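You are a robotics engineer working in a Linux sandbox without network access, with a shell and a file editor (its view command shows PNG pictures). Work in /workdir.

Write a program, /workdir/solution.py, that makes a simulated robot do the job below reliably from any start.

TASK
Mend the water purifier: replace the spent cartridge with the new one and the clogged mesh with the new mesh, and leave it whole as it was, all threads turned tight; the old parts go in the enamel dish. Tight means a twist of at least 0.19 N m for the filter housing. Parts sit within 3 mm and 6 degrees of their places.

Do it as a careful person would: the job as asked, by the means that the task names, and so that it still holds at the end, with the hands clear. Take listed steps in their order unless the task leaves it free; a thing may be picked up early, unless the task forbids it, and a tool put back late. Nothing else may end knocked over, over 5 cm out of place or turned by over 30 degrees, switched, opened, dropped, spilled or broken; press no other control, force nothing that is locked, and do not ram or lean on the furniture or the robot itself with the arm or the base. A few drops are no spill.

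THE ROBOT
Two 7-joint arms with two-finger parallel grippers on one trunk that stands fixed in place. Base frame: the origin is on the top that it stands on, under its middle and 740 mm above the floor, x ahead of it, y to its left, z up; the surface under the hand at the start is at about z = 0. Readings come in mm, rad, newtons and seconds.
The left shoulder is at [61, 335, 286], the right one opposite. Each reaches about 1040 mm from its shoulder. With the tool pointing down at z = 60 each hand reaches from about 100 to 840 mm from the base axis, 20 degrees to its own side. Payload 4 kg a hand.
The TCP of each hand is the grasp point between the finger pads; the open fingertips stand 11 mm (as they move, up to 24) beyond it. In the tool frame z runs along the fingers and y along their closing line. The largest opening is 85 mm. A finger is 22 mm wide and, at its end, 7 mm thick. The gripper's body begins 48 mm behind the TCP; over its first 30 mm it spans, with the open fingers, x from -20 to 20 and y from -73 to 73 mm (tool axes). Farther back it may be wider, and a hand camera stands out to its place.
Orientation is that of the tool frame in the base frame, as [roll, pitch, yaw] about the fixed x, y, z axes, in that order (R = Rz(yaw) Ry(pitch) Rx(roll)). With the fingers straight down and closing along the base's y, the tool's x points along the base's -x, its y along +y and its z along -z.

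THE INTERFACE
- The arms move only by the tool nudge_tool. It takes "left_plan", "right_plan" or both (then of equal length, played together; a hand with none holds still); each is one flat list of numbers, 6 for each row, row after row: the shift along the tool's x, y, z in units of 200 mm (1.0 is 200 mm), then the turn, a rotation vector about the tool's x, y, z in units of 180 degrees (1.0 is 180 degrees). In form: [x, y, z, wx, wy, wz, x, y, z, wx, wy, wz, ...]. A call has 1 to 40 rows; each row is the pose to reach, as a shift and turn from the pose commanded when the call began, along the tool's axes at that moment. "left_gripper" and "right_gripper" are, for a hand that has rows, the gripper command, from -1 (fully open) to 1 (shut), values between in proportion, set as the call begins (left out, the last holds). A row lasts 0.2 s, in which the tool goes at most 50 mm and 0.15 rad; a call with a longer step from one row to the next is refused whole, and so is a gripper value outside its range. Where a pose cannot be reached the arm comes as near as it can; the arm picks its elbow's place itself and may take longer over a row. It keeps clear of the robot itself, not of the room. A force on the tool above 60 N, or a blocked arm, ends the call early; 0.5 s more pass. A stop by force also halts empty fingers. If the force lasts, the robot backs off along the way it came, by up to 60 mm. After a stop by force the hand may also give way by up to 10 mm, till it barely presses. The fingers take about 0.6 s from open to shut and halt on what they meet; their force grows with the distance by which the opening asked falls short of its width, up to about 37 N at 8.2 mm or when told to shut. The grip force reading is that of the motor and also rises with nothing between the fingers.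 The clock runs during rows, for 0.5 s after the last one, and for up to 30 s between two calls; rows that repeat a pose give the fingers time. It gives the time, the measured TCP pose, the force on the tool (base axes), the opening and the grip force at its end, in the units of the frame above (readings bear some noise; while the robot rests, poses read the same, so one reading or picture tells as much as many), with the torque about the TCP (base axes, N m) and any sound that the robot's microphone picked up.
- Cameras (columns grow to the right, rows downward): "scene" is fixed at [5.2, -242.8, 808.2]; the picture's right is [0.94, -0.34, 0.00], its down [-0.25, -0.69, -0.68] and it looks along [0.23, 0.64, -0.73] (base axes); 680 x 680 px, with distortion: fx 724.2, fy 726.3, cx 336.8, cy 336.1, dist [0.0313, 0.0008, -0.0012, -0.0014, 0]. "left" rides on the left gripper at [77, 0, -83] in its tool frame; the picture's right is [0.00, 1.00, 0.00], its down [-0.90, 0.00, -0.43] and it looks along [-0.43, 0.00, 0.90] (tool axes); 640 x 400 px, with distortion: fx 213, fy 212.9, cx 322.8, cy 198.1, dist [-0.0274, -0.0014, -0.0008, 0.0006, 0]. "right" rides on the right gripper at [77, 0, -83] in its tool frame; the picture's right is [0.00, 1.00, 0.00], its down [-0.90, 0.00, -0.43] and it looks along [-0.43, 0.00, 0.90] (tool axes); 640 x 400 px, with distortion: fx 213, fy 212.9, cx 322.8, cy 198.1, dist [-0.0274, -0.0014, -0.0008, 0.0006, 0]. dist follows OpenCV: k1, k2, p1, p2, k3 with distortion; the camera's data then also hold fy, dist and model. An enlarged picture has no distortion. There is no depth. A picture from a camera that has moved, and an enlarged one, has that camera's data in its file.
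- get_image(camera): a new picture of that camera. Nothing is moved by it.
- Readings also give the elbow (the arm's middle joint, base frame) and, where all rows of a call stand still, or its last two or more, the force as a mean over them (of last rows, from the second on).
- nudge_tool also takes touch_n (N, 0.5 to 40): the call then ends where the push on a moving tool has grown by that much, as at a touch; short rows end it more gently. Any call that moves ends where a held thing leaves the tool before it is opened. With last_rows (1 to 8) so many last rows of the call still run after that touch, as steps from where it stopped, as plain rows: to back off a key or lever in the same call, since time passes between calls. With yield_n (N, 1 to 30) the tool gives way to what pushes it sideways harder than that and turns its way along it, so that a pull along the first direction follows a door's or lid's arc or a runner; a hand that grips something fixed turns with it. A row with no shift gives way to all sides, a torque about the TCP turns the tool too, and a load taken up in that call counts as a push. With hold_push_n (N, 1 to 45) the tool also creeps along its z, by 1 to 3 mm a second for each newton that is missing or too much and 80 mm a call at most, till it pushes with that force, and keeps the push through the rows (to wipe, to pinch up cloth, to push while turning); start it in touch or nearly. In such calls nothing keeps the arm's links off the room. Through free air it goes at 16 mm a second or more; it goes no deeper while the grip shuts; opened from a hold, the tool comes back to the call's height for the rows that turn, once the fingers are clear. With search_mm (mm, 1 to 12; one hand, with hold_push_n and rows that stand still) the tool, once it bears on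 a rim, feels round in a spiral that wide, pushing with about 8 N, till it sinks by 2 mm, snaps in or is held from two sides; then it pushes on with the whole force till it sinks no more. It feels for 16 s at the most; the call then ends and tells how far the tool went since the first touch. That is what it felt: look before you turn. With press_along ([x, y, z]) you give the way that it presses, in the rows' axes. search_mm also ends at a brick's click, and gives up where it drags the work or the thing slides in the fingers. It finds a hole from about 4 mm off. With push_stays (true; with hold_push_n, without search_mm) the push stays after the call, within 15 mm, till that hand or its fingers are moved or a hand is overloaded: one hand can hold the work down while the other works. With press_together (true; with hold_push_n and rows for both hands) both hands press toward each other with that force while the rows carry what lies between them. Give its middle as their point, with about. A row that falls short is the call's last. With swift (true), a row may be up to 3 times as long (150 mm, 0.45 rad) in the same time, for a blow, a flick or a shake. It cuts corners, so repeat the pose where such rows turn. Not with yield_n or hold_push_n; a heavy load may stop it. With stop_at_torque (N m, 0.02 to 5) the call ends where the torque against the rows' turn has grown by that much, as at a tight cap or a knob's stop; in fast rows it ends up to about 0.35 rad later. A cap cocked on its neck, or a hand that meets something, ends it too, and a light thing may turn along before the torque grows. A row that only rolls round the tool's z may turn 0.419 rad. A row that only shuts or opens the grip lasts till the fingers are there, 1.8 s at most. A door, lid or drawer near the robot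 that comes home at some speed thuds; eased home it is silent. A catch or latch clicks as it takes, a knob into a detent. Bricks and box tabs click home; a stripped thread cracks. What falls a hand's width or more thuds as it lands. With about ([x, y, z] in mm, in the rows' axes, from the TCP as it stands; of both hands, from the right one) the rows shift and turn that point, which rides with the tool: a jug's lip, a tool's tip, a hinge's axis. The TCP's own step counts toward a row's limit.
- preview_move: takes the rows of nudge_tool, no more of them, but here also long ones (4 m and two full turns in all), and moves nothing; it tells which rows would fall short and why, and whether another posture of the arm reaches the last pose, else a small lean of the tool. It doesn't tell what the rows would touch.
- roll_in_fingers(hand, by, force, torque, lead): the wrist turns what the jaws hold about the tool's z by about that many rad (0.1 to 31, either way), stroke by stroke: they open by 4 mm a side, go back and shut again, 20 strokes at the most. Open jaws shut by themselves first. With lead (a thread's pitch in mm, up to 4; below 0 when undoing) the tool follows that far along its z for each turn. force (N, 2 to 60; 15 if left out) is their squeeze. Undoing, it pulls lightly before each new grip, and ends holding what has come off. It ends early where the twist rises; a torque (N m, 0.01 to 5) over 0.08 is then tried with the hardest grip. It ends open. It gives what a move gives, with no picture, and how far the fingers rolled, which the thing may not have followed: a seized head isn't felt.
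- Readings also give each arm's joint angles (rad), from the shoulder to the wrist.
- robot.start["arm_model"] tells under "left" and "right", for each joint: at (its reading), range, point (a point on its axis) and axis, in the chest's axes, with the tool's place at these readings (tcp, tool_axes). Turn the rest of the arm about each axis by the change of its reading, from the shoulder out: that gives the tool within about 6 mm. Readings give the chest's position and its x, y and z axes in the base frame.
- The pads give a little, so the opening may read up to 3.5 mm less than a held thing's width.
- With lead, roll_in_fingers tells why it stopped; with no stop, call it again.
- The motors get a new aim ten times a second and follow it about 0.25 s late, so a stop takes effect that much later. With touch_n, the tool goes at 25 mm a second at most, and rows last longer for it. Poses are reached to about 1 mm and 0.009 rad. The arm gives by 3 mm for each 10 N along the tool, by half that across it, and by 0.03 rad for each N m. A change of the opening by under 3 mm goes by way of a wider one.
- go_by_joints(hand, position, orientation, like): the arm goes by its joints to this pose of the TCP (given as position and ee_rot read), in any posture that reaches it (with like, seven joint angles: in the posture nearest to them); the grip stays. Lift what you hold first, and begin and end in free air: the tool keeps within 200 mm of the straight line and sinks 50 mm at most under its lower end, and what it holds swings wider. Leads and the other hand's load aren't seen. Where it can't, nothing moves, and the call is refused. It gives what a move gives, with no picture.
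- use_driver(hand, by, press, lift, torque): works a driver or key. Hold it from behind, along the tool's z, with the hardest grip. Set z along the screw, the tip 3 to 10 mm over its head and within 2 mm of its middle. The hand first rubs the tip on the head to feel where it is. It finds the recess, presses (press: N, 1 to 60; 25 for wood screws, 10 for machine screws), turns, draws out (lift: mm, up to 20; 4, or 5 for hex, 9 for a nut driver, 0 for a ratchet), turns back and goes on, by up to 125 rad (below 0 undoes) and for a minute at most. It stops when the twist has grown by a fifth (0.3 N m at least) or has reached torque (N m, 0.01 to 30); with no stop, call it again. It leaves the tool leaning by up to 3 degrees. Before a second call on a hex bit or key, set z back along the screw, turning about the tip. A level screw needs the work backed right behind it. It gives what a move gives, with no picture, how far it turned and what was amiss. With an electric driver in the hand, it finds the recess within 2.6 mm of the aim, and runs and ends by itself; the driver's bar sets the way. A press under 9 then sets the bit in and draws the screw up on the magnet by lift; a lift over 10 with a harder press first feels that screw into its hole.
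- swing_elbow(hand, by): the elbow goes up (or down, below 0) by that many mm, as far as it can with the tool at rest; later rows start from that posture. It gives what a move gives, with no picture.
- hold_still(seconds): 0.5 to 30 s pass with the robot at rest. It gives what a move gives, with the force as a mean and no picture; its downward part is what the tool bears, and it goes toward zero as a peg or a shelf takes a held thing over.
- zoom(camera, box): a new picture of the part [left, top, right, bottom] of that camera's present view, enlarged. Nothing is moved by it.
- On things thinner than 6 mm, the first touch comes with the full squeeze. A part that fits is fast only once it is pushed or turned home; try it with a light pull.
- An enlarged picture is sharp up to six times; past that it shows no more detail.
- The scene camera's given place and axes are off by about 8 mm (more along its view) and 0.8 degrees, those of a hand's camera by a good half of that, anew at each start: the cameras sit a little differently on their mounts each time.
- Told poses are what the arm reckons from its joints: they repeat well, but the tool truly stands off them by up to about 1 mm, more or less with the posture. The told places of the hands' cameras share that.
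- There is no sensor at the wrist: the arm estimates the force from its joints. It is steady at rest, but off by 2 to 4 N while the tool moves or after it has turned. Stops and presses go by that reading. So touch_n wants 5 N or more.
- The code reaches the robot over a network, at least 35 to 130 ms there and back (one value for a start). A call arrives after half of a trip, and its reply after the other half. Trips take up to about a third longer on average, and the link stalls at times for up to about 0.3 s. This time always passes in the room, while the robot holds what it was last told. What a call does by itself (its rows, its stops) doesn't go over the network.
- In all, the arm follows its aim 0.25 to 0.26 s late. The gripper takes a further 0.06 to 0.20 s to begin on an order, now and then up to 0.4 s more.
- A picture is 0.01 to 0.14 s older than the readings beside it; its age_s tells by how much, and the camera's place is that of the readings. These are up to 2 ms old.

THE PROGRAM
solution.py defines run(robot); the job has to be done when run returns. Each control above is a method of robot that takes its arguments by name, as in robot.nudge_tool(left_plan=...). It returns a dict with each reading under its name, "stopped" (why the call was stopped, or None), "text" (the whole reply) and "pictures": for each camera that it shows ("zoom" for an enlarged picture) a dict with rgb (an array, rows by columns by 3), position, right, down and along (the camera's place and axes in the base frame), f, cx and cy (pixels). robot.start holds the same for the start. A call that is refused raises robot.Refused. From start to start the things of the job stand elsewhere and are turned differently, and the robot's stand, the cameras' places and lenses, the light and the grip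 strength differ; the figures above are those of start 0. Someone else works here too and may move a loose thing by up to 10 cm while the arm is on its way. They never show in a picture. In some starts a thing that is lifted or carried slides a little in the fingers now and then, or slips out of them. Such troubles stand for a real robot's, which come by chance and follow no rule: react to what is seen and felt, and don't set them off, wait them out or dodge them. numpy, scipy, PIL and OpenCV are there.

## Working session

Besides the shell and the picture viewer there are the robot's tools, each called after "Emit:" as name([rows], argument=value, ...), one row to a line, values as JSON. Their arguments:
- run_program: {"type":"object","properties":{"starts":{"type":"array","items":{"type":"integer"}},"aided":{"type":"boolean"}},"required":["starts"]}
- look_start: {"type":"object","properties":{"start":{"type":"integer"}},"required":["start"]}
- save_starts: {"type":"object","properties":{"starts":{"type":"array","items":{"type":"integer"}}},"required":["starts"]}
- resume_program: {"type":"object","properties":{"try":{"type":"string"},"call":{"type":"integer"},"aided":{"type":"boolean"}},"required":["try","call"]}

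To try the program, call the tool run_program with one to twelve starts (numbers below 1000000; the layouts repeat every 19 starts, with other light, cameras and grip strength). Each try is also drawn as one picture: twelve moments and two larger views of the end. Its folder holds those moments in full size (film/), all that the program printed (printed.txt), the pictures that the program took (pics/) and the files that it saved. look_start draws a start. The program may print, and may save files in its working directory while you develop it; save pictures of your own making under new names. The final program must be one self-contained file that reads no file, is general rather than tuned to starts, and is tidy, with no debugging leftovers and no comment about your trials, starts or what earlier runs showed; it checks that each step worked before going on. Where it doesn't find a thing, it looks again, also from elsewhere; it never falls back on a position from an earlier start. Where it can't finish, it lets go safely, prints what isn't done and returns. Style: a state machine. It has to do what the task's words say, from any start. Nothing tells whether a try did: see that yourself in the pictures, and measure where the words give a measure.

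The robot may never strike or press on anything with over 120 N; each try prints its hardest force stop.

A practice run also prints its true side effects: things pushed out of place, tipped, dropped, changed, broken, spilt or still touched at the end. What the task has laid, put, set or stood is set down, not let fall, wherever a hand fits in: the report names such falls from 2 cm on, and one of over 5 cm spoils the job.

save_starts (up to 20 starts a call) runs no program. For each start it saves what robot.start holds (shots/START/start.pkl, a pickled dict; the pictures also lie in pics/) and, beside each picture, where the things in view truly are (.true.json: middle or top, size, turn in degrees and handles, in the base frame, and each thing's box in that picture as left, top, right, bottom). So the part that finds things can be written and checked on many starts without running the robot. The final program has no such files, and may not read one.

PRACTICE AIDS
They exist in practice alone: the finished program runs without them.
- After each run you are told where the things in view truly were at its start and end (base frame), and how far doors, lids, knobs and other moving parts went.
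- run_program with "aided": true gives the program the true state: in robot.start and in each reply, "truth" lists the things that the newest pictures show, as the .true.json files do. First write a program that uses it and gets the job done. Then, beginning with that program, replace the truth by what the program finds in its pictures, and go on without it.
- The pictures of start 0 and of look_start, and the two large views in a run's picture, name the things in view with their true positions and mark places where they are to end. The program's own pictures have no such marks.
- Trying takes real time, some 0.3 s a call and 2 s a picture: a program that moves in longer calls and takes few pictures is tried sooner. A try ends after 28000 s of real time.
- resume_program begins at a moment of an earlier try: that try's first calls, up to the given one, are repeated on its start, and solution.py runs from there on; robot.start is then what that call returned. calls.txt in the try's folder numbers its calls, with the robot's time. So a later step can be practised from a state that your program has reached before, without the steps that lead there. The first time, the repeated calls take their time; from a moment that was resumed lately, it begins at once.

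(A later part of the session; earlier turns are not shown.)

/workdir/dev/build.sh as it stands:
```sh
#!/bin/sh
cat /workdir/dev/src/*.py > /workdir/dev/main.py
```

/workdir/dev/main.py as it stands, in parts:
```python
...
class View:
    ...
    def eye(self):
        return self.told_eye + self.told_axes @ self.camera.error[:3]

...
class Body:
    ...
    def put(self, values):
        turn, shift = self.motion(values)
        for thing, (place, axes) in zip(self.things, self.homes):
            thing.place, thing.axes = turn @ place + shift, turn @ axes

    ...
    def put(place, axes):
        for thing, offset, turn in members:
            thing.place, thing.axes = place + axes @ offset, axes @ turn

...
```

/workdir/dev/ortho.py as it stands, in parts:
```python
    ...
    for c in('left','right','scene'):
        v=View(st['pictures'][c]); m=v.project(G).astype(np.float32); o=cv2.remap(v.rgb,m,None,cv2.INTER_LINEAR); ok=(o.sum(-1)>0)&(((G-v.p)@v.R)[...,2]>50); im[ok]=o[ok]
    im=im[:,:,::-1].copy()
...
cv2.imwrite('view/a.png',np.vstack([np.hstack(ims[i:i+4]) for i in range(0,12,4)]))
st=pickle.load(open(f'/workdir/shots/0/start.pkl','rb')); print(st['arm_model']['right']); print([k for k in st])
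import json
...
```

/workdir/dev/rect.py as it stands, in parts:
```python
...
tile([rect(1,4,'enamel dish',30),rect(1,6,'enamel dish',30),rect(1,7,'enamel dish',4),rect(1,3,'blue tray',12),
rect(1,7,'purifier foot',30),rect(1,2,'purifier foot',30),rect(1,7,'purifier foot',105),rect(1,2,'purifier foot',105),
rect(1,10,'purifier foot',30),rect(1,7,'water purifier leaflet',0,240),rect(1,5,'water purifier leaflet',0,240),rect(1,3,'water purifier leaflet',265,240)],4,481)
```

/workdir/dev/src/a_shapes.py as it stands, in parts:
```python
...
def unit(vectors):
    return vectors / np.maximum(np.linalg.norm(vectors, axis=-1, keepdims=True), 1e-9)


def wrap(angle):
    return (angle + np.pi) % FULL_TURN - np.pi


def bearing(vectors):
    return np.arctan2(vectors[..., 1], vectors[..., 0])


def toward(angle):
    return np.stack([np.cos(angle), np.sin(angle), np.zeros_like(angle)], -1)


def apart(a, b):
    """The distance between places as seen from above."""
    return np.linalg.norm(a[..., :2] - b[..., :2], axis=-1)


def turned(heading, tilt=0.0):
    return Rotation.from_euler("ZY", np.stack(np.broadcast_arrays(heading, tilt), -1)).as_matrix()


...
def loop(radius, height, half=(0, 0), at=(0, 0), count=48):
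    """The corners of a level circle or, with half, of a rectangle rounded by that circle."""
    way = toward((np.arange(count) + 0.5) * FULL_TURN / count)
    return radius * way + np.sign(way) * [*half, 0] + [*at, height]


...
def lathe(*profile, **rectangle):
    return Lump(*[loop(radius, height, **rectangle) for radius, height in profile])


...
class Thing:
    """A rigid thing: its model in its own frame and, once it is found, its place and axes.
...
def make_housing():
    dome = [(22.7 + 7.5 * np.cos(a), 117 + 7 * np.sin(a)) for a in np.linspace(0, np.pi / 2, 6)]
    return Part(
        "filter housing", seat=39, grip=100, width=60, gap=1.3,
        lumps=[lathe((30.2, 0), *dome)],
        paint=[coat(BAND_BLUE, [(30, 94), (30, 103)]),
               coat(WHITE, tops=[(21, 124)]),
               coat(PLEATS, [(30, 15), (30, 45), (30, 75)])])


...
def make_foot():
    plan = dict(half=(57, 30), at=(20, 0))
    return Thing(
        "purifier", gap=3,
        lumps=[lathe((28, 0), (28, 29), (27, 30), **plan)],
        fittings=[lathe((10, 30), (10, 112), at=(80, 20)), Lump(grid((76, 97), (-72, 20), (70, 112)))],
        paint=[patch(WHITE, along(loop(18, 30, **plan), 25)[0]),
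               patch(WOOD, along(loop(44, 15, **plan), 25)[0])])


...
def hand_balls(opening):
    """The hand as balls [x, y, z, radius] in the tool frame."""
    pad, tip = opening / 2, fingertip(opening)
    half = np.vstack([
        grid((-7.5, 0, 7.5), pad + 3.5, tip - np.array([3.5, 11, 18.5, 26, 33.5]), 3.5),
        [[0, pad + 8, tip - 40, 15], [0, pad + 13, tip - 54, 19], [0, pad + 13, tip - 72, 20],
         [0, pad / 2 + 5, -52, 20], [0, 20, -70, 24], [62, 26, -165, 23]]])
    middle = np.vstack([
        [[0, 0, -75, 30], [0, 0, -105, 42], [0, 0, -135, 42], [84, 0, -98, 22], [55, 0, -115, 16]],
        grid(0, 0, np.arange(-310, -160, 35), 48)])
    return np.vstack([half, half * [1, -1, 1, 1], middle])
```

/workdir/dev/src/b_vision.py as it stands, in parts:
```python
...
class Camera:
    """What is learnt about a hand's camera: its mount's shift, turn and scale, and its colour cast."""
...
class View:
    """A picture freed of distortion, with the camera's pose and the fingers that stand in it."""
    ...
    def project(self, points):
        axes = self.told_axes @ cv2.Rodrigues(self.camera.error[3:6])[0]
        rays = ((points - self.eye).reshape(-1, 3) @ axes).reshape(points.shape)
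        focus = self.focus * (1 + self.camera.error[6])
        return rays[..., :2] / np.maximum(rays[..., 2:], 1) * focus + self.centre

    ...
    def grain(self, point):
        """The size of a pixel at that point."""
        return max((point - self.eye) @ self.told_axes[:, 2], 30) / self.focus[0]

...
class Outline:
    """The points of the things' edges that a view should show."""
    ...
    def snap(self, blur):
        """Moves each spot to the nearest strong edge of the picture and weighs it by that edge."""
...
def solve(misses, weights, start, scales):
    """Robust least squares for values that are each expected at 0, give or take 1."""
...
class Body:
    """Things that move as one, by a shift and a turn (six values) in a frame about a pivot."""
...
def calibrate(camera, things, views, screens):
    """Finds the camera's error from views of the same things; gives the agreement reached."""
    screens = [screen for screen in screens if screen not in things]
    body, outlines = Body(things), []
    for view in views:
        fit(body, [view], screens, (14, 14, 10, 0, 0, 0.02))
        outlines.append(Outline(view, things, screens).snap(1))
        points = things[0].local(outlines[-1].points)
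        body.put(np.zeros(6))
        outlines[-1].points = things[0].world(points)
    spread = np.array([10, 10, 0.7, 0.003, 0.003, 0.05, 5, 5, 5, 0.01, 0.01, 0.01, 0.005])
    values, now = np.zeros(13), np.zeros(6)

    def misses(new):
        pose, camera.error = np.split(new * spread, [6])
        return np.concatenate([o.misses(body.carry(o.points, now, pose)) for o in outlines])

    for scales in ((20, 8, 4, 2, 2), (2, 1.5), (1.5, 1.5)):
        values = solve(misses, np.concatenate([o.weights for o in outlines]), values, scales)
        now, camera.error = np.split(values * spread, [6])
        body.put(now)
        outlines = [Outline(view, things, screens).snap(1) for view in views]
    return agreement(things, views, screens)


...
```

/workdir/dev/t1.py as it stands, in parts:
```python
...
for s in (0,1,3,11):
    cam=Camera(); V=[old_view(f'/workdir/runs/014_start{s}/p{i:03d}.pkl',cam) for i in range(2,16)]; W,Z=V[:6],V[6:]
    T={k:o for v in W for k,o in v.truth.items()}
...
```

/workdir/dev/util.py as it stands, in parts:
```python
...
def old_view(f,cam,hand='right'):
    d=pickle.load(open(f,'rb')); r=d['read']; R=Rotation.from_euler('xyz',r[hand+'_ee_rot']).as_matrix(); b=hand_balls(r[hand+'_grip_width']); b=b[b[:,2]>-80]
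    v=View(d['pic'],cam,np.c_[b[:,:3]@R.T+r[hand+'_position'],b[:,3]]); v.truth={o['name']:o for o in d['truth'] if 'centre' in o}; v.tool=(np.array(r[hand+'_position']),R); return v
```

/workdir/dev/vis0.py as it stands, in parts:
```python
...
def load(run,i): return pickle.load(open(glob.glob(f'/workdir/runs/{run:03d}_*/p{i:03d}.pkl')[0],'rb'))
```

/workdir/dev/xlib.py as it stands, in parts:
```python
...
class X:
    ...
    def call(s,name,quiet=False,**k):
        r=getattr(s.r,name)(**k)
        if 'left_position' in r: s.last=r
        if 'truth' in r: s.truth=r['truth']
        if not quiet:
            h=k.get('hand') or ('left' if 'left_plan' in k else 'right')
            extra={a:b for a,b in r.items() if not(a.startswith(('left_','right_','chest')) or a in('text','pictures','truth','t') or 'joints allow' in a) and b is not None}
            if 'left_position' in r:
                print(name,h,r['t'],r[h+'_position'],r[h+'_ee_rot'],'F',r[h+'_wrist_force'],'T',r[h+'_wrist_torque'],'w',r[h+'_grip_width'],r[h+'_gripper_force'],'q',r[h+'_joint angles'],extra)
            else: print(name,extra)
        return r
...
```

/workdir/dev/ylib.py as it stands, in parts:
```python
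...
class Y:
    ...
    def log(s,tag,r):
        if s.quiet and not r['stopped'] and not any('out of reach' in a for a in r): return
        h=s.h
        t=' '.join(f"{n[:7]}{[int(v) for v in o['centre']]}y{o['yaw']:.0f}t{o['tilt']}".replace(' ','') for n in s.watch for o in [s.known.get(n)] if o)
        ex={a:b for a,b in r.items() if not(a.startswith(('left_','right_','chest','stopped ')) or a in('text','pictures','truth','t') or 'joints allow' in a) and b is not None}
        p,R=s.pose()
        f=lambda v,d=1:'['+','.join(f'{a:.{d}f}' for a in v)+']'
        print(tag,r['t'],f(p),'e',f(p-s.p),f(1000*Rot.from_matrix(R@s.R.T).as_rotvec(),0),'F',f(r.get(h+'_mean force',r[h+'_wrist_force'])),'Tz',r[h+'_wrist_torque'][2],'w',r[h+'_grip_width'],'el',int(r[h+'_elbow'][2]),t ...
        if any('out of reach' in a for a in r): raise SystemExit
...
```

View /workdir/view/a.png

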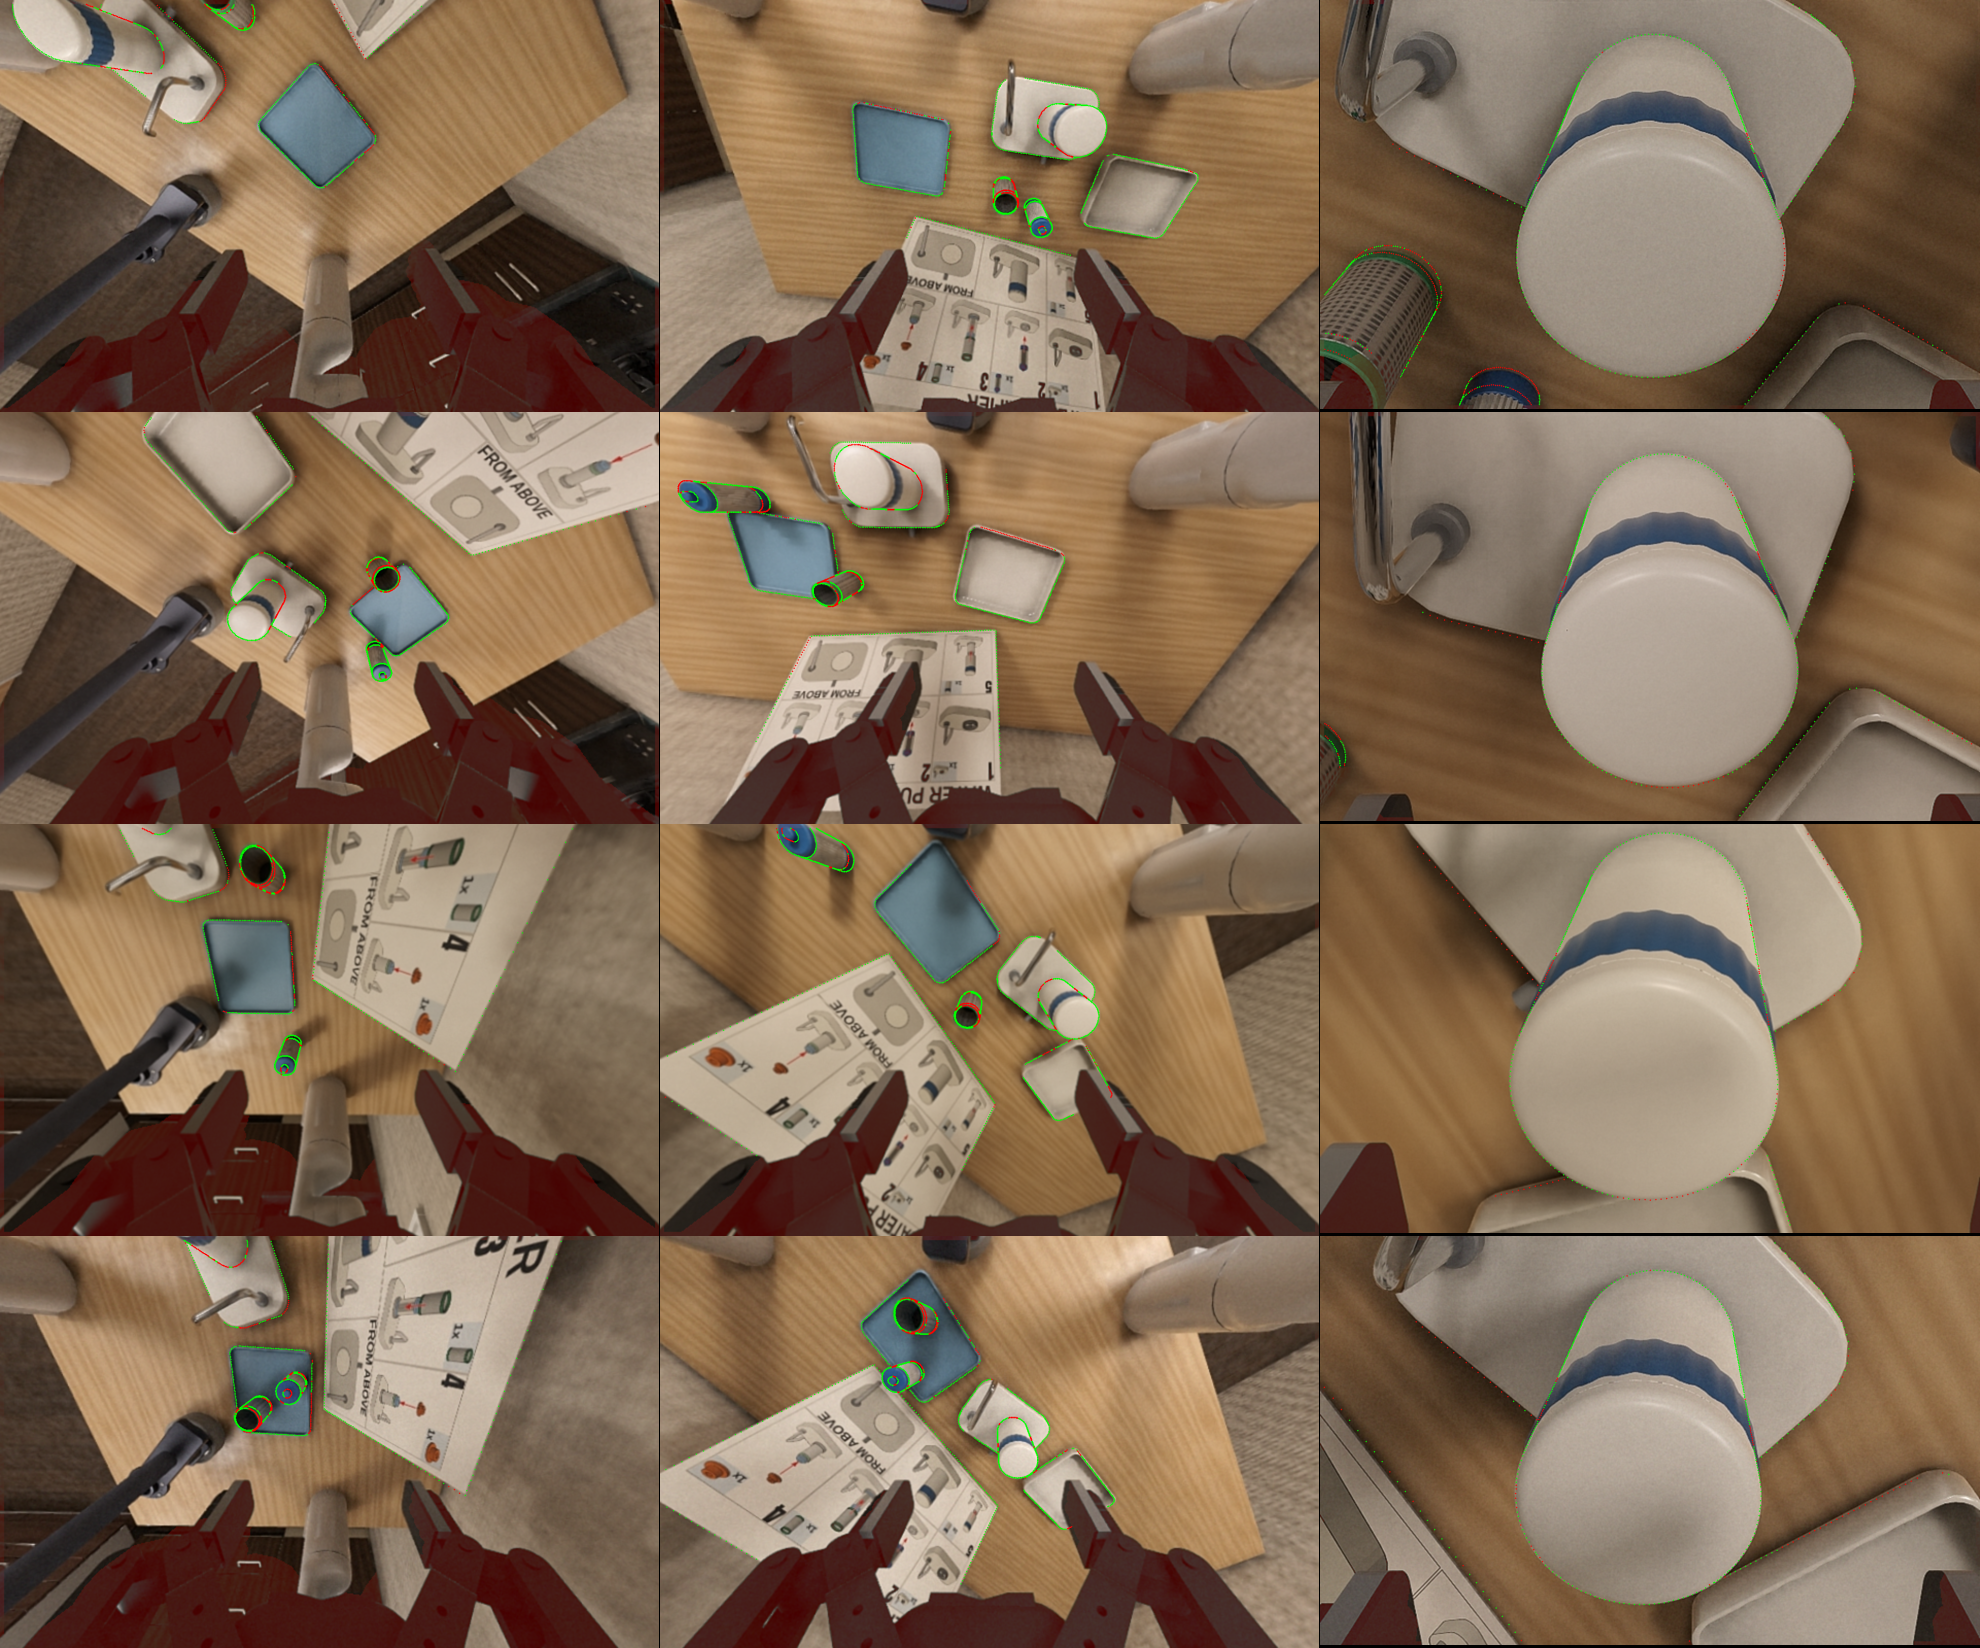

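```bash
cd /workdir/dev && cat > t2.py <<'E'
from util import *
from scipy.spatial import cKDTree
def build(d):
    r,f,fz,ht,a,b,c,ch,off,zt,r0=d
    dome=[(r-f+f*np.cos(t),ht-fz+fz*np.sin(t)) for t in np.linspace(0,np.pi/2,6)]
    h=Thing('h',[lathe((r0,0),*dome)],gap=1.3); ft=make_foot()
    ft=Thing('f',[lathe((c,0),(c,zt-ch),(c-ch,zt),half=(a-c,b-c),at=(off,0))],fittings=ft.solids[1:],gap=2)
    return ft,h
d0=np.array([30.2,7.5,7,124,85,58,28,1,20,30,30.2]); ds=np.array([.5,1,1,.1,.1,1,2,.5,.2,.1,.5])
S=[]
for s in (0,1,3,11):
    cam=Camera(); V=[old_view(f'/workdir/runs/014_start{s}/p{i:03d}.pkl',cam) for i in range(2,16)]
    T={k:o for v in V for k,o in v.truth.items()}; g=build(d0); H=np.array([*T['filter housing']['centre'][:2],0]); R=turned(np.radians(T['purifier foot']['yaw']))
    g[0].place=H; g[1].place=H+[0,0,30]; g[0].axes=g[1].axes=R
    print(calibrate(cam,list(g),V[6:],[])); S.append((cam,V,g[0].place,g[0].axes,cam.error.copy()))
sp=np.array([1,1,1,.003,.003,.01,5,5,5,.01,.01,.01,.01])
def outl(i,d,x):
    cam,V,p,R,e=S[i]; cam.error=e+(x*sp)[6:]; g=build(d); g[0].place=p; g[1].place=p+R@[0,0,30]; g[0].axes=g[1].axes=R; Body(g).put((x*sp)[:6])
    return [Outline(v,[t],[u]) for v in V for t,u in (g,g[::-1])]
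X=np.zeros((4,13)); D=np.zeros(len(d0))
for it in range(3):
    rows=[]; rs=[]; ws=[]
    for i in range(4):
        O=[o.snap(1) for o in outl(i,d0+D*ds,X[i])]
        def res(D,x):
            out=[]
            for o,m in zip(O,outl(i,d0+D*ds,x)):
                if len(o.points)==0 or len(m.points)==0: out.append(np.zeros(len(o.points))); continue
                j=cKDTree(m.spots).query(o.spots)[1]; sg=np.sign((m.normals[j]*o.normals).sum(1)); out.append(((m.spots[j]-o.spots)*m.normals[j]).sum(1)*sg)
            return np.concatenate(out)
        r=res(D,X[i]); J=np.zeros((len(r),len(D)+52))
        for k,e in enumerate(np.eye(len(D))): J[:,k]=(res(D+.1*e,X[i])-r)/.1
        for k,e in enumerate(np.eye(13)): J[:,len(D)+13*i+k]=(res(D,X[i]+.05*e)-r)/.05
        rows.append(J); rs.append(r); ws.append(np.concatenate([o.weights for o in O])*(abs(J).max(1)<40))
    J=np.vstack(rows); r=np.concatenate(rs); w=.1*np.concatenate(ws)/(1+r*r); x=np.r_[D,X.ravel()]
    x-=np.linalg.solve(J.T@(w[:,None]*J)+np.eye(len(x)),J.T@(w*r)+x); D=x[:len(D)]; X=x[len(D):].reshape(4,13)
    print(it,np.median(abs(r)),d0+D*ds)
for i in range(4): print((S[i][4]+(X[i]*sp)[6:])*[1,1,1,1e3,1e3,1e3,1e3],S[i][2]+(X[i]*sp)[:3])
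E
python3 t2.py; cat /workdir/runs/014_start0/pics/*zoom*.json | head -30; grep -h '"f"' /workdir/shots/*/pics/000_right.json | cut -c1-400 | head -3
```

```text
0.7280716187624449
0.7329959485230098
0.7132798217136375
0.7396801947412428
0 0.6242944002151496 [ 30.23   7.49   6.49 123.99  84.89  58.02  29.3    2.1   19.93  29.96  30.18]
1 0.4688155148178551 [ 30.25   7.64   6.39 123.99  84.81  58.03  29.6    2.41  19.85  29.94  30.18]
2 0.44220487400891045 [ 30.26   7.77   6.32 123.98  84.8   58.03  29.76   2.51  19.82  29.94  30.18]
[ 0.92 -0.45  7.45  1.74 -0.71  3.09 -0.09] [175.45 179.56   0.5 ]
[-3.69 -3.26 -2.26 -3.4   3.71  1.71  1.5 ] [141.21 -79.19   0.76]
[ 0.15  0.58  8.09 -0.28  2.73  4.82  2.89] [256.52 202.15   0.03]
[ 3.77 -0.11 -6.18  7.61 -6.51  1.21  0.92] [315.77 135.33  -0.66]
{"position": [107.1, 142.2, 297.6], "right": [-0.4891, 0.8723, -0.0041], "down": [0.7863, 0.4428, 0.431], "along": [0.3778, 0.2076, -0.9023], "f": 691.9, "cx": 324.5, "cy": 226.4, "age_s": 0.027}{"position": [164.4, 198.2, 297.4], "right": [0.8642, 0.5032, 0.0003], "down": [0.4537, -0.7794, 0.432], "along": [0.2177, -0.3732, -0.9019], "f": 599.4, "cx": 324.2, "cy": 405.3, "age_s": 0.039}{"position": [240.9, 218.9, 297.6], "right": [0.5185, -0.8551, -0.0001], "down": [-0.7717, -0.468, 0.4308], "along": [-0.3685, -0.2232, -0.9024], "f": 691.9, "cx": 324.5, "cy": 226.4, "age_s": 0.018}{"position": [187.5, 160.8, 297.7], "right": [-0.8416, -0.5401, 0.0008], "down": [-0.4874, 0.7602, 0.4297], "along": [-0.2327, 0.3612, -0.903], "f": 599.4, "cx": 324.2, "cy": 405.3, "age_s": 0.03}{"position": [233.1, 89.0, 372.7], "right": [-0.8406, -0.5416, 0.0012], "down": [-0.4882, 0.7589, 0.431], "along": [-0.2345, 0.3617, -0.9023], "f": 989.4, "cx": 328.4, "cy": 247.6, "age_s": 0.04}{"position":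 [189.3, 188.1, 372.4], "right": [0.5223, -0.8527, 0.0038], "down": [-0.7716, -0.4707, 0.4279], "along": [-0.3631, -0.2265, -0.9038], "f": 828.6, "cx": 327.6, "cy": 533.4, "age_s": 0.018}{"position": [180.9, 208.0, 320.7], "right": [0.9758, -0.2188, 0.0056], "down": [-0.2188, -0.9746, 0.0469], "along": [-0.0049, -0.0469, -0.9989], "f": 721.7, "cx": 324.6, "cy": 129.7, "age_s": 0.043}{"position": [136.1, 245.3, 272.8], "right": [0.863, 0.5051, -0.0008], "down": [0.457, -0.7799, 0.4276], "along": [0.2154, -0.3694, -0.904], "f": 609.6, "cx": 321.2, "cy": 185.3, "age_s": 0.025}{"position": [298.3, 31.4, 440.3], "right": [0.0003, 1.0, 0.0004], "down": [0.9023, -0.0004, 0.431], "along": [0.431, 0.0003, -0.9023], "f": 213.0, "cx": 322.8, "cy": 198.1, "fy": 212.9, "dist": [-0.0274, -0.0014, -0.0008, 0.0006, 0], "model": "radial", "age_s": 0.037}
{"position": [368.0, -575.8, 425.6], "right": [-0.0022, 1.0, -0.0003], "down": [0.9032, 0.0021, 0.4292], "along": [0.4292, 0.0008, -0.9032], "f": 213.0, "cx": 322.8, "cy": 198.1, "fy": 212.9, "dist": [-0.0274, -0.0014, -0.0008, 0.0006, 0], "model": "radial", "age_s": 0.041}
{"position": [295.7, 56.8, 415.9], "right": [0.0012, 1.0, 0.0005], "down": [0.9023, -0.0012, 0.4312], "along": [0.4312, -0.0001, -0.9023], "f": 213.0, "cx": 322.8, "cy": 198.1, "fy": 212.9, "dist": [-0.0274, -0.0014, -0.0008, 0.0006, 0], "model": "radial", "age_s": 0.041}
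```

```bash
cd /workdir/dev/src && python3 - <<'E'
s=open('a_shapes.py').read()
s=s.replace("(22.7 + 7.5 * np.cos(a), 117 + 7 * np.sin(a))","(22.4 + 7.8 * np.cos(a), 117.7 + 6.3 * np.sin(a))")
s=s.replace("half=(57, 30)","half=(55, 28)").replace("lathe((28, 0), (28, 29), (27, 30), **plan)","lathe((27.5, 0), (30, 2.5), (30, 27.5), (27.5, 30), **plan)").replace("loop(18, 30, **plan)","loop(20, 30, **plan)").replace("loop(44, 15, **plan)","loop(46, 15, **plan)")
s=s.replace("[0, pad / 2 + 5, -52, 20]","[0, pad / 2 + 12, -54, 16]")
open('a_shapes.py','w').write(s)
s=open('b_vision.py').read()
s=s.replace("0.01, 0.01, 0.01, 0.005])","0.01, 0.01, 0.01, 0.002])")
open('b_vision.py','w').write(s)
E
cat > c_arm.py <<'E'
# ---------------------------------------------------------------- moving

UPPER_ARM, FOREARM, HAND = 421, 314, 310
WIDEST = 85
ROLL_STEP = 0.19


class Setback(Exception):
    """A step did not work out; the job takes stock and tries again."""


def tool_axes(poses):
    return turned(poses[..., 3], poses[..., 4]) * [1, -1, -1]


def shifted(poses, shift):
    poses = np.array(poses, float)
    poses[..., :3] += shift
    return poses


def raised(poses, height):
    """The poses, lifted to that height if they are lower."""
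    poses = np.array(poses, float)
    poses[..., 2] = np.maximum(poses[..., 2], height)
    return poses


def line(start, goal, step=35, turn=0.12):
    change = np.r_[goal[:3] - start[:3], wrap(goal[3] - start[3]), goal[4] - start[4]]
    count = int(max(np.linalg.norm(change[:3]) / step, np.linalg.norm(change[3:]) / turn)) + 1
    return start + np.linspace(0, 1, count + 1)[1:, None] * change


class Arm:
    """One arm with its gripper and camera. aim and aim_axes follow the commanded pose."""

    def __init__(self, robot, hand):
        self.robot, self.hand, self.reading = robot, hand, robot.start
        column = robot.start["arm_model"][hand]["point"][0]
        self.shoulder = np.array([column[0], column[1], 0]) + robot.start["chest position"]
        self.side = np.sign(self.shoulder[1])
        self.camera = Camera()
        self.sync()
        picture = robot.start["pictures"][hand]
        mount = {key: self.aim_axes.T @ picture[key] for key in ("right", "down", "along")}
        mount["position"] = self.aim_axes.T @ (picture["position"] - self.aim)
        self.finder = View({**picture, **mount}, self.camera, [])

    def read(self, name):
        return np.array(self.reading[f"{self.hand}_{name}"], float)

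    @property
    def place(self):
        return self.read("position")

    @property
    def axes(self):
        return Rotation.from_euler("xyz", self.read("ee_rot")).as_matrix()

    @property
    def opening(self):
        return float(self.read("grip_width"))

    @property
    def pose(self):
        axes = self.aim_axes
        return np.r_[self.aim, np.arctan2(axes[0, 1], -axes[1, 1]), np.arctan2(-axes[2, 0], -axes[2, 2])]

    def sync(self):
        """Reckons on from the measured pose, so that the next move makes up for what is off."""
        self.aim, self.aim_axes = self.place, self.axes

    def wrist(self, poses):
        return poses[..., :3] - HAND * tool_axes(poses)[..., 2] - self.shoulder

    def posture(self, poses):
        """The joint angles that reach the poses with the elbow up."""
        wrist = self.wrist(poses)
        span = np.clip(np.linalg.norm(wrist, axis=-1), UPPER_ARM - FOREARM + 1, UPPER_ARM + FOREARM - 1)
        elbow = np.arccos((span ** 2 - UPPER_ARM ** 2 - FOREARM ** 2) / (2 * UPPER_ARM * FOREARM))
        shoulder = np.arccos(unit(wrist)[..., 2]) - np.arcsin(FOREARM * np.sin(elbow) / span)
        rest = np.swapaxes(turned(bearing(wrist), shoulder + elbow), -1, -2) @ tool_axes(poses)
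        return np.stack([
            -self.side * bearing(wrist), shoulder, 0 * elbow, elbow, self.side * bearing(rest[..., 2]),
            np.arccos(np.clip(rest[..., 2, 2], -1, 1)), -self.side * bearing(rest[..., 2, :])], -1)

    def ease(self, poses):
        """How far the joints stay from their limits: below 0 is out of reach, 1 is comfortable."""
        joints = self.posture(poses)
        low, high = [-2.7, -2, -1, 0.35, -1.9, 0.2, -2.65], [2.7, 2, 1, 2.49, 1.9, 1.95, 2.65]
        room = np.minimum(joints - low, high - joints) / [0.3, 0.3, 1, 0.35, 0.5, 0.25, 0.5]
        room[..., 3] = np.minimum((joints[..., 3] - low[3]) / 0.35, (high[3] - joints[..., 3]) / 0.1)
        return np.minimum(room.min(-1), 1)

    def swing(self, start, goal):
        """The poses of a move that takes the wrist round the shoulder."""
        def polar(pose):
            wrist = self.wrist(pose)
            return [bearing(wrist), np.hypot(*wrist[:2]), pose[2], wrap(pose[3] - bearing(wrist)), pose[4]]

        angle, radius, height, turn, lean = np.linspace(polar(start), polar(goal), 600).T
        places = self.shoulder + radius[:, None] * toward(angle) \
            - HAND * np.sin(lean)[:, None] * toward(angle + turn)
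        poses = np.c_[places[:, :2], height, angle + turn, lean]
        steps = np.diff(poses, axis=0)
        rows = np.maximum(np.linalg.norm(steps[:, :3], axis=1) / 40, np.linalg.norm(steps[:, 3:], axis=1) / 0.13)
        rows = np.r_[0, np.cumsum(rows + 1e-9)]
        marks = np.linspace(0, rows[-1], int(rows[-1]) + 2)[1:]
        return np.stack([np.interp(marks, rows, column) for column in poses.T], -1)

    def plan(self, poses):
        shifts = (poses[:, :3] - self.aim) @ self.aim_axes / 200
        turns = Rotation.from_matrix(self.aim_axes.T @ tool_axes(poses)).as_rotvec() / np.pi
        return {f"{self.hand}_plan": np.c_[shifts, turns].ravel().tolist()}

    def can_follow(self, poses):
        some = np.unique(np.linspace(0, len(poses) - 1, 40).round().astype(int))
        try:
            reply = self.robot.preview_move(**self.plan(poses[some]))
        except self.robot.Refused:
            return False
        return not any("fall short" in key for key in reply)

    def play(self, poses, rest=2, **options):
        """Moves through the poses in one call; tells whether it got to the end without a stop."""
        poses = np.vstack([poses] + [poses[-1]] * rest)
        self.reading = self.robot.nudge_tool(**self.plan(poses), **options)
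        self.aim, self.aim_axes = poses[-1, :3], tool_axes(poses[-1])
        if any("out of reach" in key for key in self.reading):
            self.sync()
            raise Setback("the arm fell short")
        if self.reading["stopped"]:
            self.sync()
        return not self.reading["stopped"]

    def travel(self, poses):
        """Moves through free air, and brings the elbow back up whenever it drifts aside."""
        for stretch in np.array_split(poses, 1 + len(poses) // 22):
            if not self.play(stretch, rest=1):
                raise Setback(self.reading["stopped"])
            if abs(self.read("joint angles")[2]) > 0.45:
                self.take_posture(stretch[-1])

    def take_posture(self, pose):
        angles = Rotation.from_matrix(tool_axes(pose)).as_euler("xyz")
        try:
            self.reading = self.robot.go_by_joints(
                hand=self.hand, position=pose[:3].tolist(), orientation=angles.tolist(),
                like=self.posture(pose).tolist())
        except self.robot.Refused:
            return False
        self.sync()
        if self.reading["stopped"]:
            raise Setback(self.reading["stopped"])
        return True

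    def go(self, pose, step=25):
        """Moves straight to a pose nearby."""
        self.sync()
        poses = line(self.pose, pose, step)
        for stretch in np.array_split(poses, 1 + len(poses) // 38):
            if not self.play(stretch):
                raise Setback(self.reading["stopped"])

    def line_up(self, pose, point=(0, 0, 0)):
        """Goes to the pose until that point of the tool frame is truly over its place."""
        for _ in range(3):
            self.go(pose)
            if apart(self.place + self.axes @ point, pose[:3] + tool_axes(pose) @ point) < 0.35:
                break

    def bearing_force(self):
        """The upward force on the tool at rest."""
        self.reading = self.robot.hold_still(seconds=0.5)
        return self.read("mean force" if f"{self.hand}_mean force" in self.reading else "wrist_force")[2]

    def feel(self, pose, step, free):
        """Moves down to the pose; tells whether something stopped it. free is the force in the air."""
        for _ in range(6):
            self.sync()
            poses = line(self.pose, pose, step)
            if self.play(poses[:38], touch_n=7):
                if len(poses) <= 38:
                    return False
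            elif self.bearing_force() - free > 3:
                break
        return True

    def jaws(self, opening):
        command = float(np.clip(1 - 2 * opening / WIDEST, -1, 1))
        self.play(self.pose[None], rest=0, **{f"{self.hand}_gripper": command})

    def roll(self, angle, rise=0.0, step=ROLL_STEP, **options):
        """Turns the upright tool, anticlockwise from above; tells whether it got to the end."""
        shares = np.linspace(0, 1, int(abs(angle) / step) + 2)[1:, None]
        return self.play(self.pose + shares * [0, 0, rise, angle, 0], **options)

    def look(self, at=None, half=0):
        """Takes a picture: the whole view, or one that reaches by half to each side of a place."""
        if at is None:
            picture = self.robot.get_image(camera=self.hand)["pictures"][self.hand]
        else:
            point, size = self.axes.T @ (at - self.place), self.finder.size
            reach = size / size[1] * np.clip(half / self.finder.grain(point), 35, size[1] / 2 - 1)
            middle = np.clip(self.finder.project(point), reach, size - reach)
            box = np.r_[middle - reach, middle + reach].round().astype(int).tolist()
            picture = self.robot.zoom(camera=self.hand, box=box)["pictures"]["zoom"]
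        balls = hand_balls(self.opening)
        balls = balls[balls[:, 2] > -80]
        return View(picture, self.camera, np.c_[self.place + balls[:, :3] @ self.axes.T, balls[:, 3]])


E
cd .. && ./build.sh && cat > t3.py <<'E'
from util import *
class R: start=pickle.load(open('/workdir/shots/0/start.pkl','rb'))
a=Arm(R,'right'); l=Arm(R,'left')
print(a.posture(np.array([175,180,300,2.85,0])),'want [1.328, 0.525, -0.035, 1.173, 0.019, 1.442, 1.485]')
print(l.posture(np.array([320,340,690,0,-.7])),'want [0.016, -0.333, 0.044, 1.016, -0.003, 1.763, 0.031]')
def fk(h,q):
    m=R.start['arm_model'][h]; p=np.array(m['tcp']); A=np.array(m['tool_axes']).T
    for i in range(6,-1,-1):
        r=Rotation.from_rotvec(np.array(m['axis'][i])*(q[i]-m['at'][i])).as_matrix(); p=r@(p-m['point'][i])+m['point'][i]; A=r@A
    return p+R.start['chest position'],A
for arm in(a,l):
  for pose in ([250,50,100,2,.4],[300,-100,80,-1,-.3],[300,100,180,-1,.5]):
    pose=np.array(pose,float); q=arm.posture(pose); p,A=fk(arm.hand,q); print(q,p-pose[:3],abs(A-tool_axes(pose)).max().round(3),arm.ease(pose))
E
python3 t3.py
```

```text
[ 1.35  0.53  0.    1.17 -0.    1.44  1.5 ] want [1.328, 0.525, -0.035, 1.173, 0.019, 1.442, 1.485]
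[-0.16 -0.33  0.    1.02 -0.11  1.76  0.1 ] want [0.016, -0.333, 0.044, 1.016, -0.003, 1.763, 0.031]
[1.29 0.73 0.   1.6  0.28 1.14 0.55] [-1.46  0.6  -0.04] 0.0 1.0
[ 1.02  0.52  0.    2.12  0.44  0.68 -2.38] [-1.14  0.8  -0.11] 0.0 0.5410683130644829
[ 0.76  0.5   0.    1.77 -0.66  0.88 -1.33] [-0.51  1.03  0.17] 0.0 1.0
[ 0.88  0.31  0.    2.54 -2.34  0.14 -0.56] [-0.57 -0.53 -0.03] 0.0 -0.8729624607815714
[ 1.08  0.58  0.    1.99  0.08  0.28 -0.15] [-1.24 -0.54  0.  ] 0.0 0.3240390024304538
[0.84 0.57 0.   1.64 0.08 1.42 0.13] [-0.76 -1.21  0.08] 0.0 1.0
```

```bash
cd /workdir && grep -h -B1 -A2 "touch" runs/009*/printed.txt runs/010*/printed.txt runs/011*/printed.txt | cut -c1-220 | head -70; head -30 runs/011*/printed.txt | cut -c1-200; cut -c1-200 runs/013*/printed.txt
```

```text
step -16.0 0.00 196.9 [249.9,270.4,88.5] e [0.0,0.0,0.0] [2,0,4] F [-0.9,0.2,-0.4] Tz 0.09 w 37.1 el 518  {'stopped': "stopped in row 9: touch"}
dx 1.5 step -38.0 0.00 220.9 [219.0,77.5,114.8] e [0.0,0.0,0.0] [-0,7,4] F [-1.1,2.3,0.0] Tz -0.09 w 37.4 el 616 purifie[224,58,56]y-77t0 cartrid[219,77,81]y86t1 {'stopped': "stopped in row 15: touch"}
dx 3 step -38.0 0.00 226.3 [219.4,77.7,114.9] e [0.0,0.0,0.0] [-2,12,2] F [-0.7,-1.8,-0.2] Tz 0.14 w 37.4 el 615 purifie[224,58,56]y-77t0 cartrid[219,77,81]y86t1 {'stopped': "stopped in row 15: touch"}
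dx 4.5 step -38.0 0.00 230.8 [221.4,77.6,127.6] e [0.0,0.0,0.0] [-1,25,4] F [0.2,-2.0,1.5] Tz -0.09 w 37.4 el 619 purifie[224,58,56]y-77t0 cartrid[221,77,93]y86t2 {'stopped': "stopped in row 11: touch"}
dx 0 step -38.0 0.00 236.2 [218.8,76.9,114.8] e [0.0,0.0,0.0] [3,9,4] F [-3.7,1.1,5.6] Tz 0.09 w 37.1 el 618 purifie[224,58,56]y-77t0 cartrid[218,76,81]y86t1 {'stopped': "stopped in row 16: touch"}
dx 1.5 step -24.0 0.00 253.4 [220.0,77.1,195.6] e [0.0,0.0,0.0] [2,10,1] F [-0.9,-1.2,0.1] Tz -0.08 w 44.3 el 608 purifie[224,58,56]y-77t0 cartrid[218,77,81]y86t0 mesh[220,77,160]y-34t1 {'stopped': "stopped in row 7: tou
dx 3 step -24.0 0.00 256.9 [221.0,76.9,196.1] e [0.0,0.0,0.0] [4,12,3] F [-1.6,-0.5,-0.6] Tz 0.02 w 44.3 el 607 purifie[224,58,56]y-77t0 cartrid[218,77,81]y86t1 mesh[221,77,160]y-34t0 {'stopped': "stopped in row 6: touch
dx 4.5 step -24.0 0.00 260.3 [222.9,76.9,197.9] e [0.0,0.0,0.0] [2,12,3] F [0.7,-0.5,1.9] Tz 0.12 w 44.3 el 607 purifie[224,58,56]y-77t0 cartrid[218,77,81]y86t0 mesh[222,77,162]y-34t0 {'stopped': "stopped in row 5: touch
dx 0 step -24.0 0.00 264.9 [217.9,77.1,180.9] e [-0.1,0.1,-0.1] [2,12,3] F [-0.5,0.7,2.1] Tz 0.13 w 44.3 el 604 purifie[224,58,56]y-77t0 cartrid[218,77,81]y86t0 mesh[218,78,145]y-34t0 
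step -80.0 0.00 269.0 [217.0,77.1,106.3] e [0.0,0.0,0.0] [-5,5,5] F [-1.5,-1.5,0.9] Tz -0.02 w 44.3 el 575 purifie[224,58,56]y-77t0 cartrid[218,77,81]y86t0 mesh[217,77,70]y-34t0 {'stopped': "stopped in row 17: touch"}
dx 1.5 step -18.0 0.00 285.9 [219.3,77.4,151.0] e [-0.2,0.4,2.0] [-2,7,6] F [-0.4,-1.0,3.4] Tz 0.2 w 26.6 el 630 purifie[224,58,56]y-77t0 cartrid[218,77,81]y86t1 retaine[219,77,131]y-43t1 
dx 2.5 step -18.0 0.00 289.6 [220.1,77.7,157.4] e [0.0,0.0,0.0] [-2,7,6] F [1.0,-2.0,2.6] Tz -0.02 w 26.6 el 633 purifie[224,58,56]y-77t0 cartrid[219,77,81]y86t1 retaine[220,77,138]y-43t1 {'stopped': "stopped in row 7: t
dx 3.5 step -18.0 0.00 293.2 [222.7,76.8,159.6] e [0.0,0.0,0.0] [-2,7,6] F [-0.6,0.4,-0.5] Tz 0.01 w 26.6 el 634 purifie[224,58,56]y-77t0 cartrid[218,77,81]y86t0 retaine[222,76,140]y-43t1 {'stopped': "stopped in row 7: t
dx 0 step -18.0 0.00 297.7 [217.4,76.9,151.0] e [-0.6,-0.1,2.0] [-2,4,6] F [-0.8,-0.7,6.3] Tz 0.22 w 26.6 el 631 purifie[224,58,56]y-77t0 cartrid[218,77,81]y86t0 retaine[217,76,131]y-43t1 
step -100.0 0.00 317.1 [217.2,76.8,150.4] e [-0.8,-0.2,0.4] [-6,6,2] F [-0.8,0.9,0.2] Tz 0.03 w 59.8 el 609 purifie[224,58,56]y-77t0 retaine[217,76,131]y-43t0 filter[216,77,113]y-129t1 
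dx 1.5 step -16.0 0.00 320.2 [218.0,76.4,138.3] e [0.0,0.0,0.0] [-3,-2,2] F [1.3,-2.9,0.4] Tz 0.01 w 59.8 el 606 purifie[224,58,56]y-77t0 retaine[218,77,131]y-43t0 filter[218,77,101]y-129t0 {'stopped': "stopped in row 8:
dx -1.5 step -16.0 0.00 324.6 [217.5,77.0,138.7] e [0.0,0.0,0.0] [-1,8,4] F [-2.2,-2.5,-0.3] Tz 0.11 w 59.8 el 606 purifie[223,58,56]y-77t0 retaine[217,77,131]y-43t0 filter[217,77,101]y-129t0 {'stopped': "stopped in row 
dx 0 step -16.0 0.00 328.6 [217.0,76.5,138.4] e [0.0,0.0,0.0] [2,1,4] F [-1.3,-2.9,2.8] Tz -0.03 w 59.8 el 607 purifie[222,58,56]y-78t0 retaine[216,77,131]y-42t0 filter[216,77,101]y-129t0 {'stopped': "stopped in row 8: t
                                                                                                                                                                                                                            
go 329.4 [216.8,76.6,138.6] e [0.3,-0.4,0.2] [1,2,4] F [-1.3,-3.0,2.6] Tz -0.04 w 59.8 el 606 purifie[222,58,56]y-78t0 filter[216,77,101]y-129t0 
step 0.0 -2.90 334.4 [216.6,77.1,137.3] e [0.1,0.1,1.4] [5,6,1] F [-2.4,-1.6,4.6] Tz 0.04 w 59.8 el 639 purifie[222,58,56]y-78t0 filter[217,77,100]y65t0 
step 0.0 -2.90 346.1 [215.6,77.0,135.9] e [-0.9,0.0,1.4] [7,9,1] F [-4.0,-3.8,9.2] Tz -0.3 w 60.1 el 638 purifie[222,58,56]y-78t0 filter[216,77,98]y-101t0 
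step 0.0 -2.90 358.9 [215.8,77.0,135.0] e [-0.7,0.0,1.9] [7,5,5] F [-2.5,-2.9,3.6] Tz -0.18 w 60.5 el 641 purifie[222,58,56]y-78t0 filter[216,77,97]y93t0 
step 0.0 -2.90 370.6 [215.9,77.2,133.7] e [-0.6,0.2,1.9] [6,6,-2] F [-3.6,-0.3,4.8] Tz -0.46 w 60.5 el 640 purifie[222,58,56]y-78t0 filter[216,77,96]y-73t0 
step 0.0 -2.90 383.6 [216.0,77.2,132.0] e [-0.5,0.2,1.6] [7,3,1] F [0.1,-1.1,4.6] Tz 0.03 w 60.1 el 639 purifie[222,58,56]y-78t0 filter[216,77,94]y120t0 
step 0.0 -2.90 392.8 [215.7,76.5,132.2] e [0.0,0.0,0.0] [0,0,0] F [-4.1,1.0,0.3] Tz 0.02 w 60.1 el 601 purifie[221,58,56]y-77t0 filter[215,77,94]y108t0 {'stopped': 'stopped in row 3: the torque grew b
go 399.6 [215.5,75.9,133.0] e [-1.0,-1.1,2.9] [5,-5,2861] F [-1.6,-0.4,-1.4] Tz 0.42 w 76.0 el 290 purifie[221,58,56]y-78t0 filter[215,77,94]y108t0 {'right hand out of reach, approached as far as the 
                                                                                                                                                                                                        
go 431.8 [216.9,76.0,129.2] e [-1.1,-2.0,-0.8] [-7,15,-3] F [-1.1,1.2,0.2] Tz 0.26 w 76.0 el 650 purifie[223,59,56]y-80t0 filter[218,78,92]y-131t0 
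jaws 433.9 [218.0,75.7,129.2] e [0.0,-2.3,-0.8] [-5,12,-9] F [0.3,0.5,0.9] Tz 0.03 w 60.1 el 651 purifie[223,59,56]y-80t0 filter[218,78,92]y-131t0 
step -7.0 0.00 435.5 [218.0,75.8,129.2] e [0.0,-2.2,6.2] [-5,12,-9] F [0.9,-3.5,14.1] Tz 0.03 w 60.1 el 651 purifie[223,59,56]y-80t0 filter[218,78,92]y-131t0 
step 0.0 -1.00 436.7 [217.5,75.7,128.9] e [0.0,0.0,0.0] [0,0,0] F [0.3,1.3,1.0] Tz -0.1 w 60.1 el 651 purifie[222,58,56]y-80t0 filter[217,78,92]y-132t0 {'stopped': 'stopped in row 3: the torque grew b
step 0.0 -0.01 437.5 [217.5,75.8,128.9] e [0.0,0.1,0.0] [0,0,14] F [0.7,1.2,0.9] Tz 0.35 w 60.1 el 651 purifie[222,58,56]y-80t0 filter[217,78,92]y-132t0 
step 0.0 -0.01 438.3 [217.5,75.5,128.8] e [0.0,-0.2,-0.1] [0,-2,14] F [0.5,0.8,1.5] Tz 0.39 w 60.1 el 651 purifie[222,58,56]y-81t0 filter[217,78,92]y-133t0 
step 0.0 -0.01 439.1 [217.6,75.5,128.8] e [0.1,-0.2,-0.1] [0,-1,15] F [0.7,1.1,2.0] Tz 0.5 w 60.1 el 652 purifie[222,58,56]y-82t0 filter[218,78,92]y-133t0 
step 0.0 -0.01 440.0 [217.7,75.6,128.8] e [0.2,-0.1,-0.1] [0,-1,18] F [0.8,1.2,2.3] Tz 0.56 w 60.1 el 652 purifie[222,58,56]y-82t0 filter[218,78,92]y-134t0 
step 0.0 -0.01 440.8 [217.8,75.4,128.8] e [0.3,-0.3,-0.1] [2,-1,16] F [0.7,1.9,2.0] Tz 0.6 w 60.1 el 653 purifie[222,58,56]y-83t0 filter[218,78,92]y-135t0 
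step 0.0 -0.01 441.6 [217.8,75.4,128.8] e [0.3,-0.3,-0.1] [1,-1,16] F [0.6,1.4,1.4] Tz 0.52 w 60.1 el 653 purifie[221,58,56]y-84t0 filter[218,78,92]y-136t0 
step -6.0 0.00 443.3 [217.9,75.5,128.7] e [0.4,-0.2,5.8] [3,-1,16] F [-1.0,-2.0,13.8] Tz 0.56 w 60.1 el 653 purifie[221,58,56]y-84t0 filter[218,78,92]y-136t0 
step 0.0 -0.01 444.1 [217.8,75.5,128.7] e [0.3,-0.2,5.8] [4,-3,30] F [-0.9,-2.4,13.9] Tz 0.94 w 60.1 el 653 purifie[221,58,56]y-84t0 filter[218,78,92]y-136t0 
step 0.0 -0.01 445.0 [217.5,75.9,128.5] e [0.0,0.2,5.6] [3,-1,22] F [-1.8,-1.3,13.4] Tz 0.81 w 60.1 el 653 purifie[221,58,56]y-85t0 filter[218,78,92]y-137t0 
step 0.0 -0.01 445.8 [217.2,76.3,128.5] e [-0.3,0.6,5.6] [7,-4,27] F [-1.4,-2.1,13.7] Tz 0.95 w 60.1 el 653 purifie[220,59,56]y-85t0 filter[217,78,92]y-137t0 
step 0.0 -0.01 446.6 [217.0,76.4,128.4] e [-0.5,0.7,5.5] [6,-1,31] F [-2.0,-0.7,12.3] Tz 0.88 w 60.1 el 653 purifie[220,59,56]y-86t0 filter[217,79,92]y-137t0 
step 0.0 -0.01 447.4 [216.8,76.6,128.3] e [-0.7,0.9,5.4] [8,-2,29] F [-0.6,-0.4,11.3] Tz 0.96 w 60.1 el 653 purifie[220,59,56]y-86t0 filter[217,79,92]y-138t0 
step 0.0 -0.01 448.2 [216.7,77.0,127.9] e [-0.8,1.3,5.0] [3,-1,24] F [-1.0,-0.6,11.0] Tz 0.98 w 60.5 el 652 purifie[219,59,56]y-87t0 filter[217,79,92]y-138t0 
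step 0.0 -0.01 449.1 [216.6,76.9,127.7] e [-0.9,1.2,4.8] [8,-2,29] F [-1.9,-0.6,11.7] Tz 0.92 w 60.5 el 653 purifie[219,59,56]y-87t0 filter[217,79,92]y-138t0 
step 0.0 -0.01 449.9 [216.6,76.6,127.5] e [-0.9,0.9,4.6] [5,-0,26] F [-2.2,-0.8,11.9] Tz 0.73 w 60.5 el 653 purifie[219,59,56]y-87t0 filter[217,79,92]y-139t0 
step 0.0 -0.01 450.7 [216.4,76.9,127.7] e [-1.1,1.2,4.8] [1,-1,22] F [-3.4,-2.0,12.1] Tz 0.66 w 60.5 el 651 purifie[219,59,56]y-87t0 filter[217,79,92]y-139t0 
step 0.0 -0.01 451.5 [216.3,76.8,127.6] e [-1.2,1.1,4.7] [6,-2,27] F [-3.5,-3.1,12.3] Tz 0.95 w 60.5 el 652 purifie[219,59,56]y-87t0 filter[217,79,92]y-139t0 
step 0.0 -0.20 454.6 [216.7,76.7,126.2] e [-0.8,1.0,3.3] [5,-1,24] F [-1.1,-2.4,8.3] Tz 0.73 w 59.8 el 652 purifie[220,61,56]y-89t0 filter[219,81,92]y-141t0 
                                                                                                                                                                                                        
```

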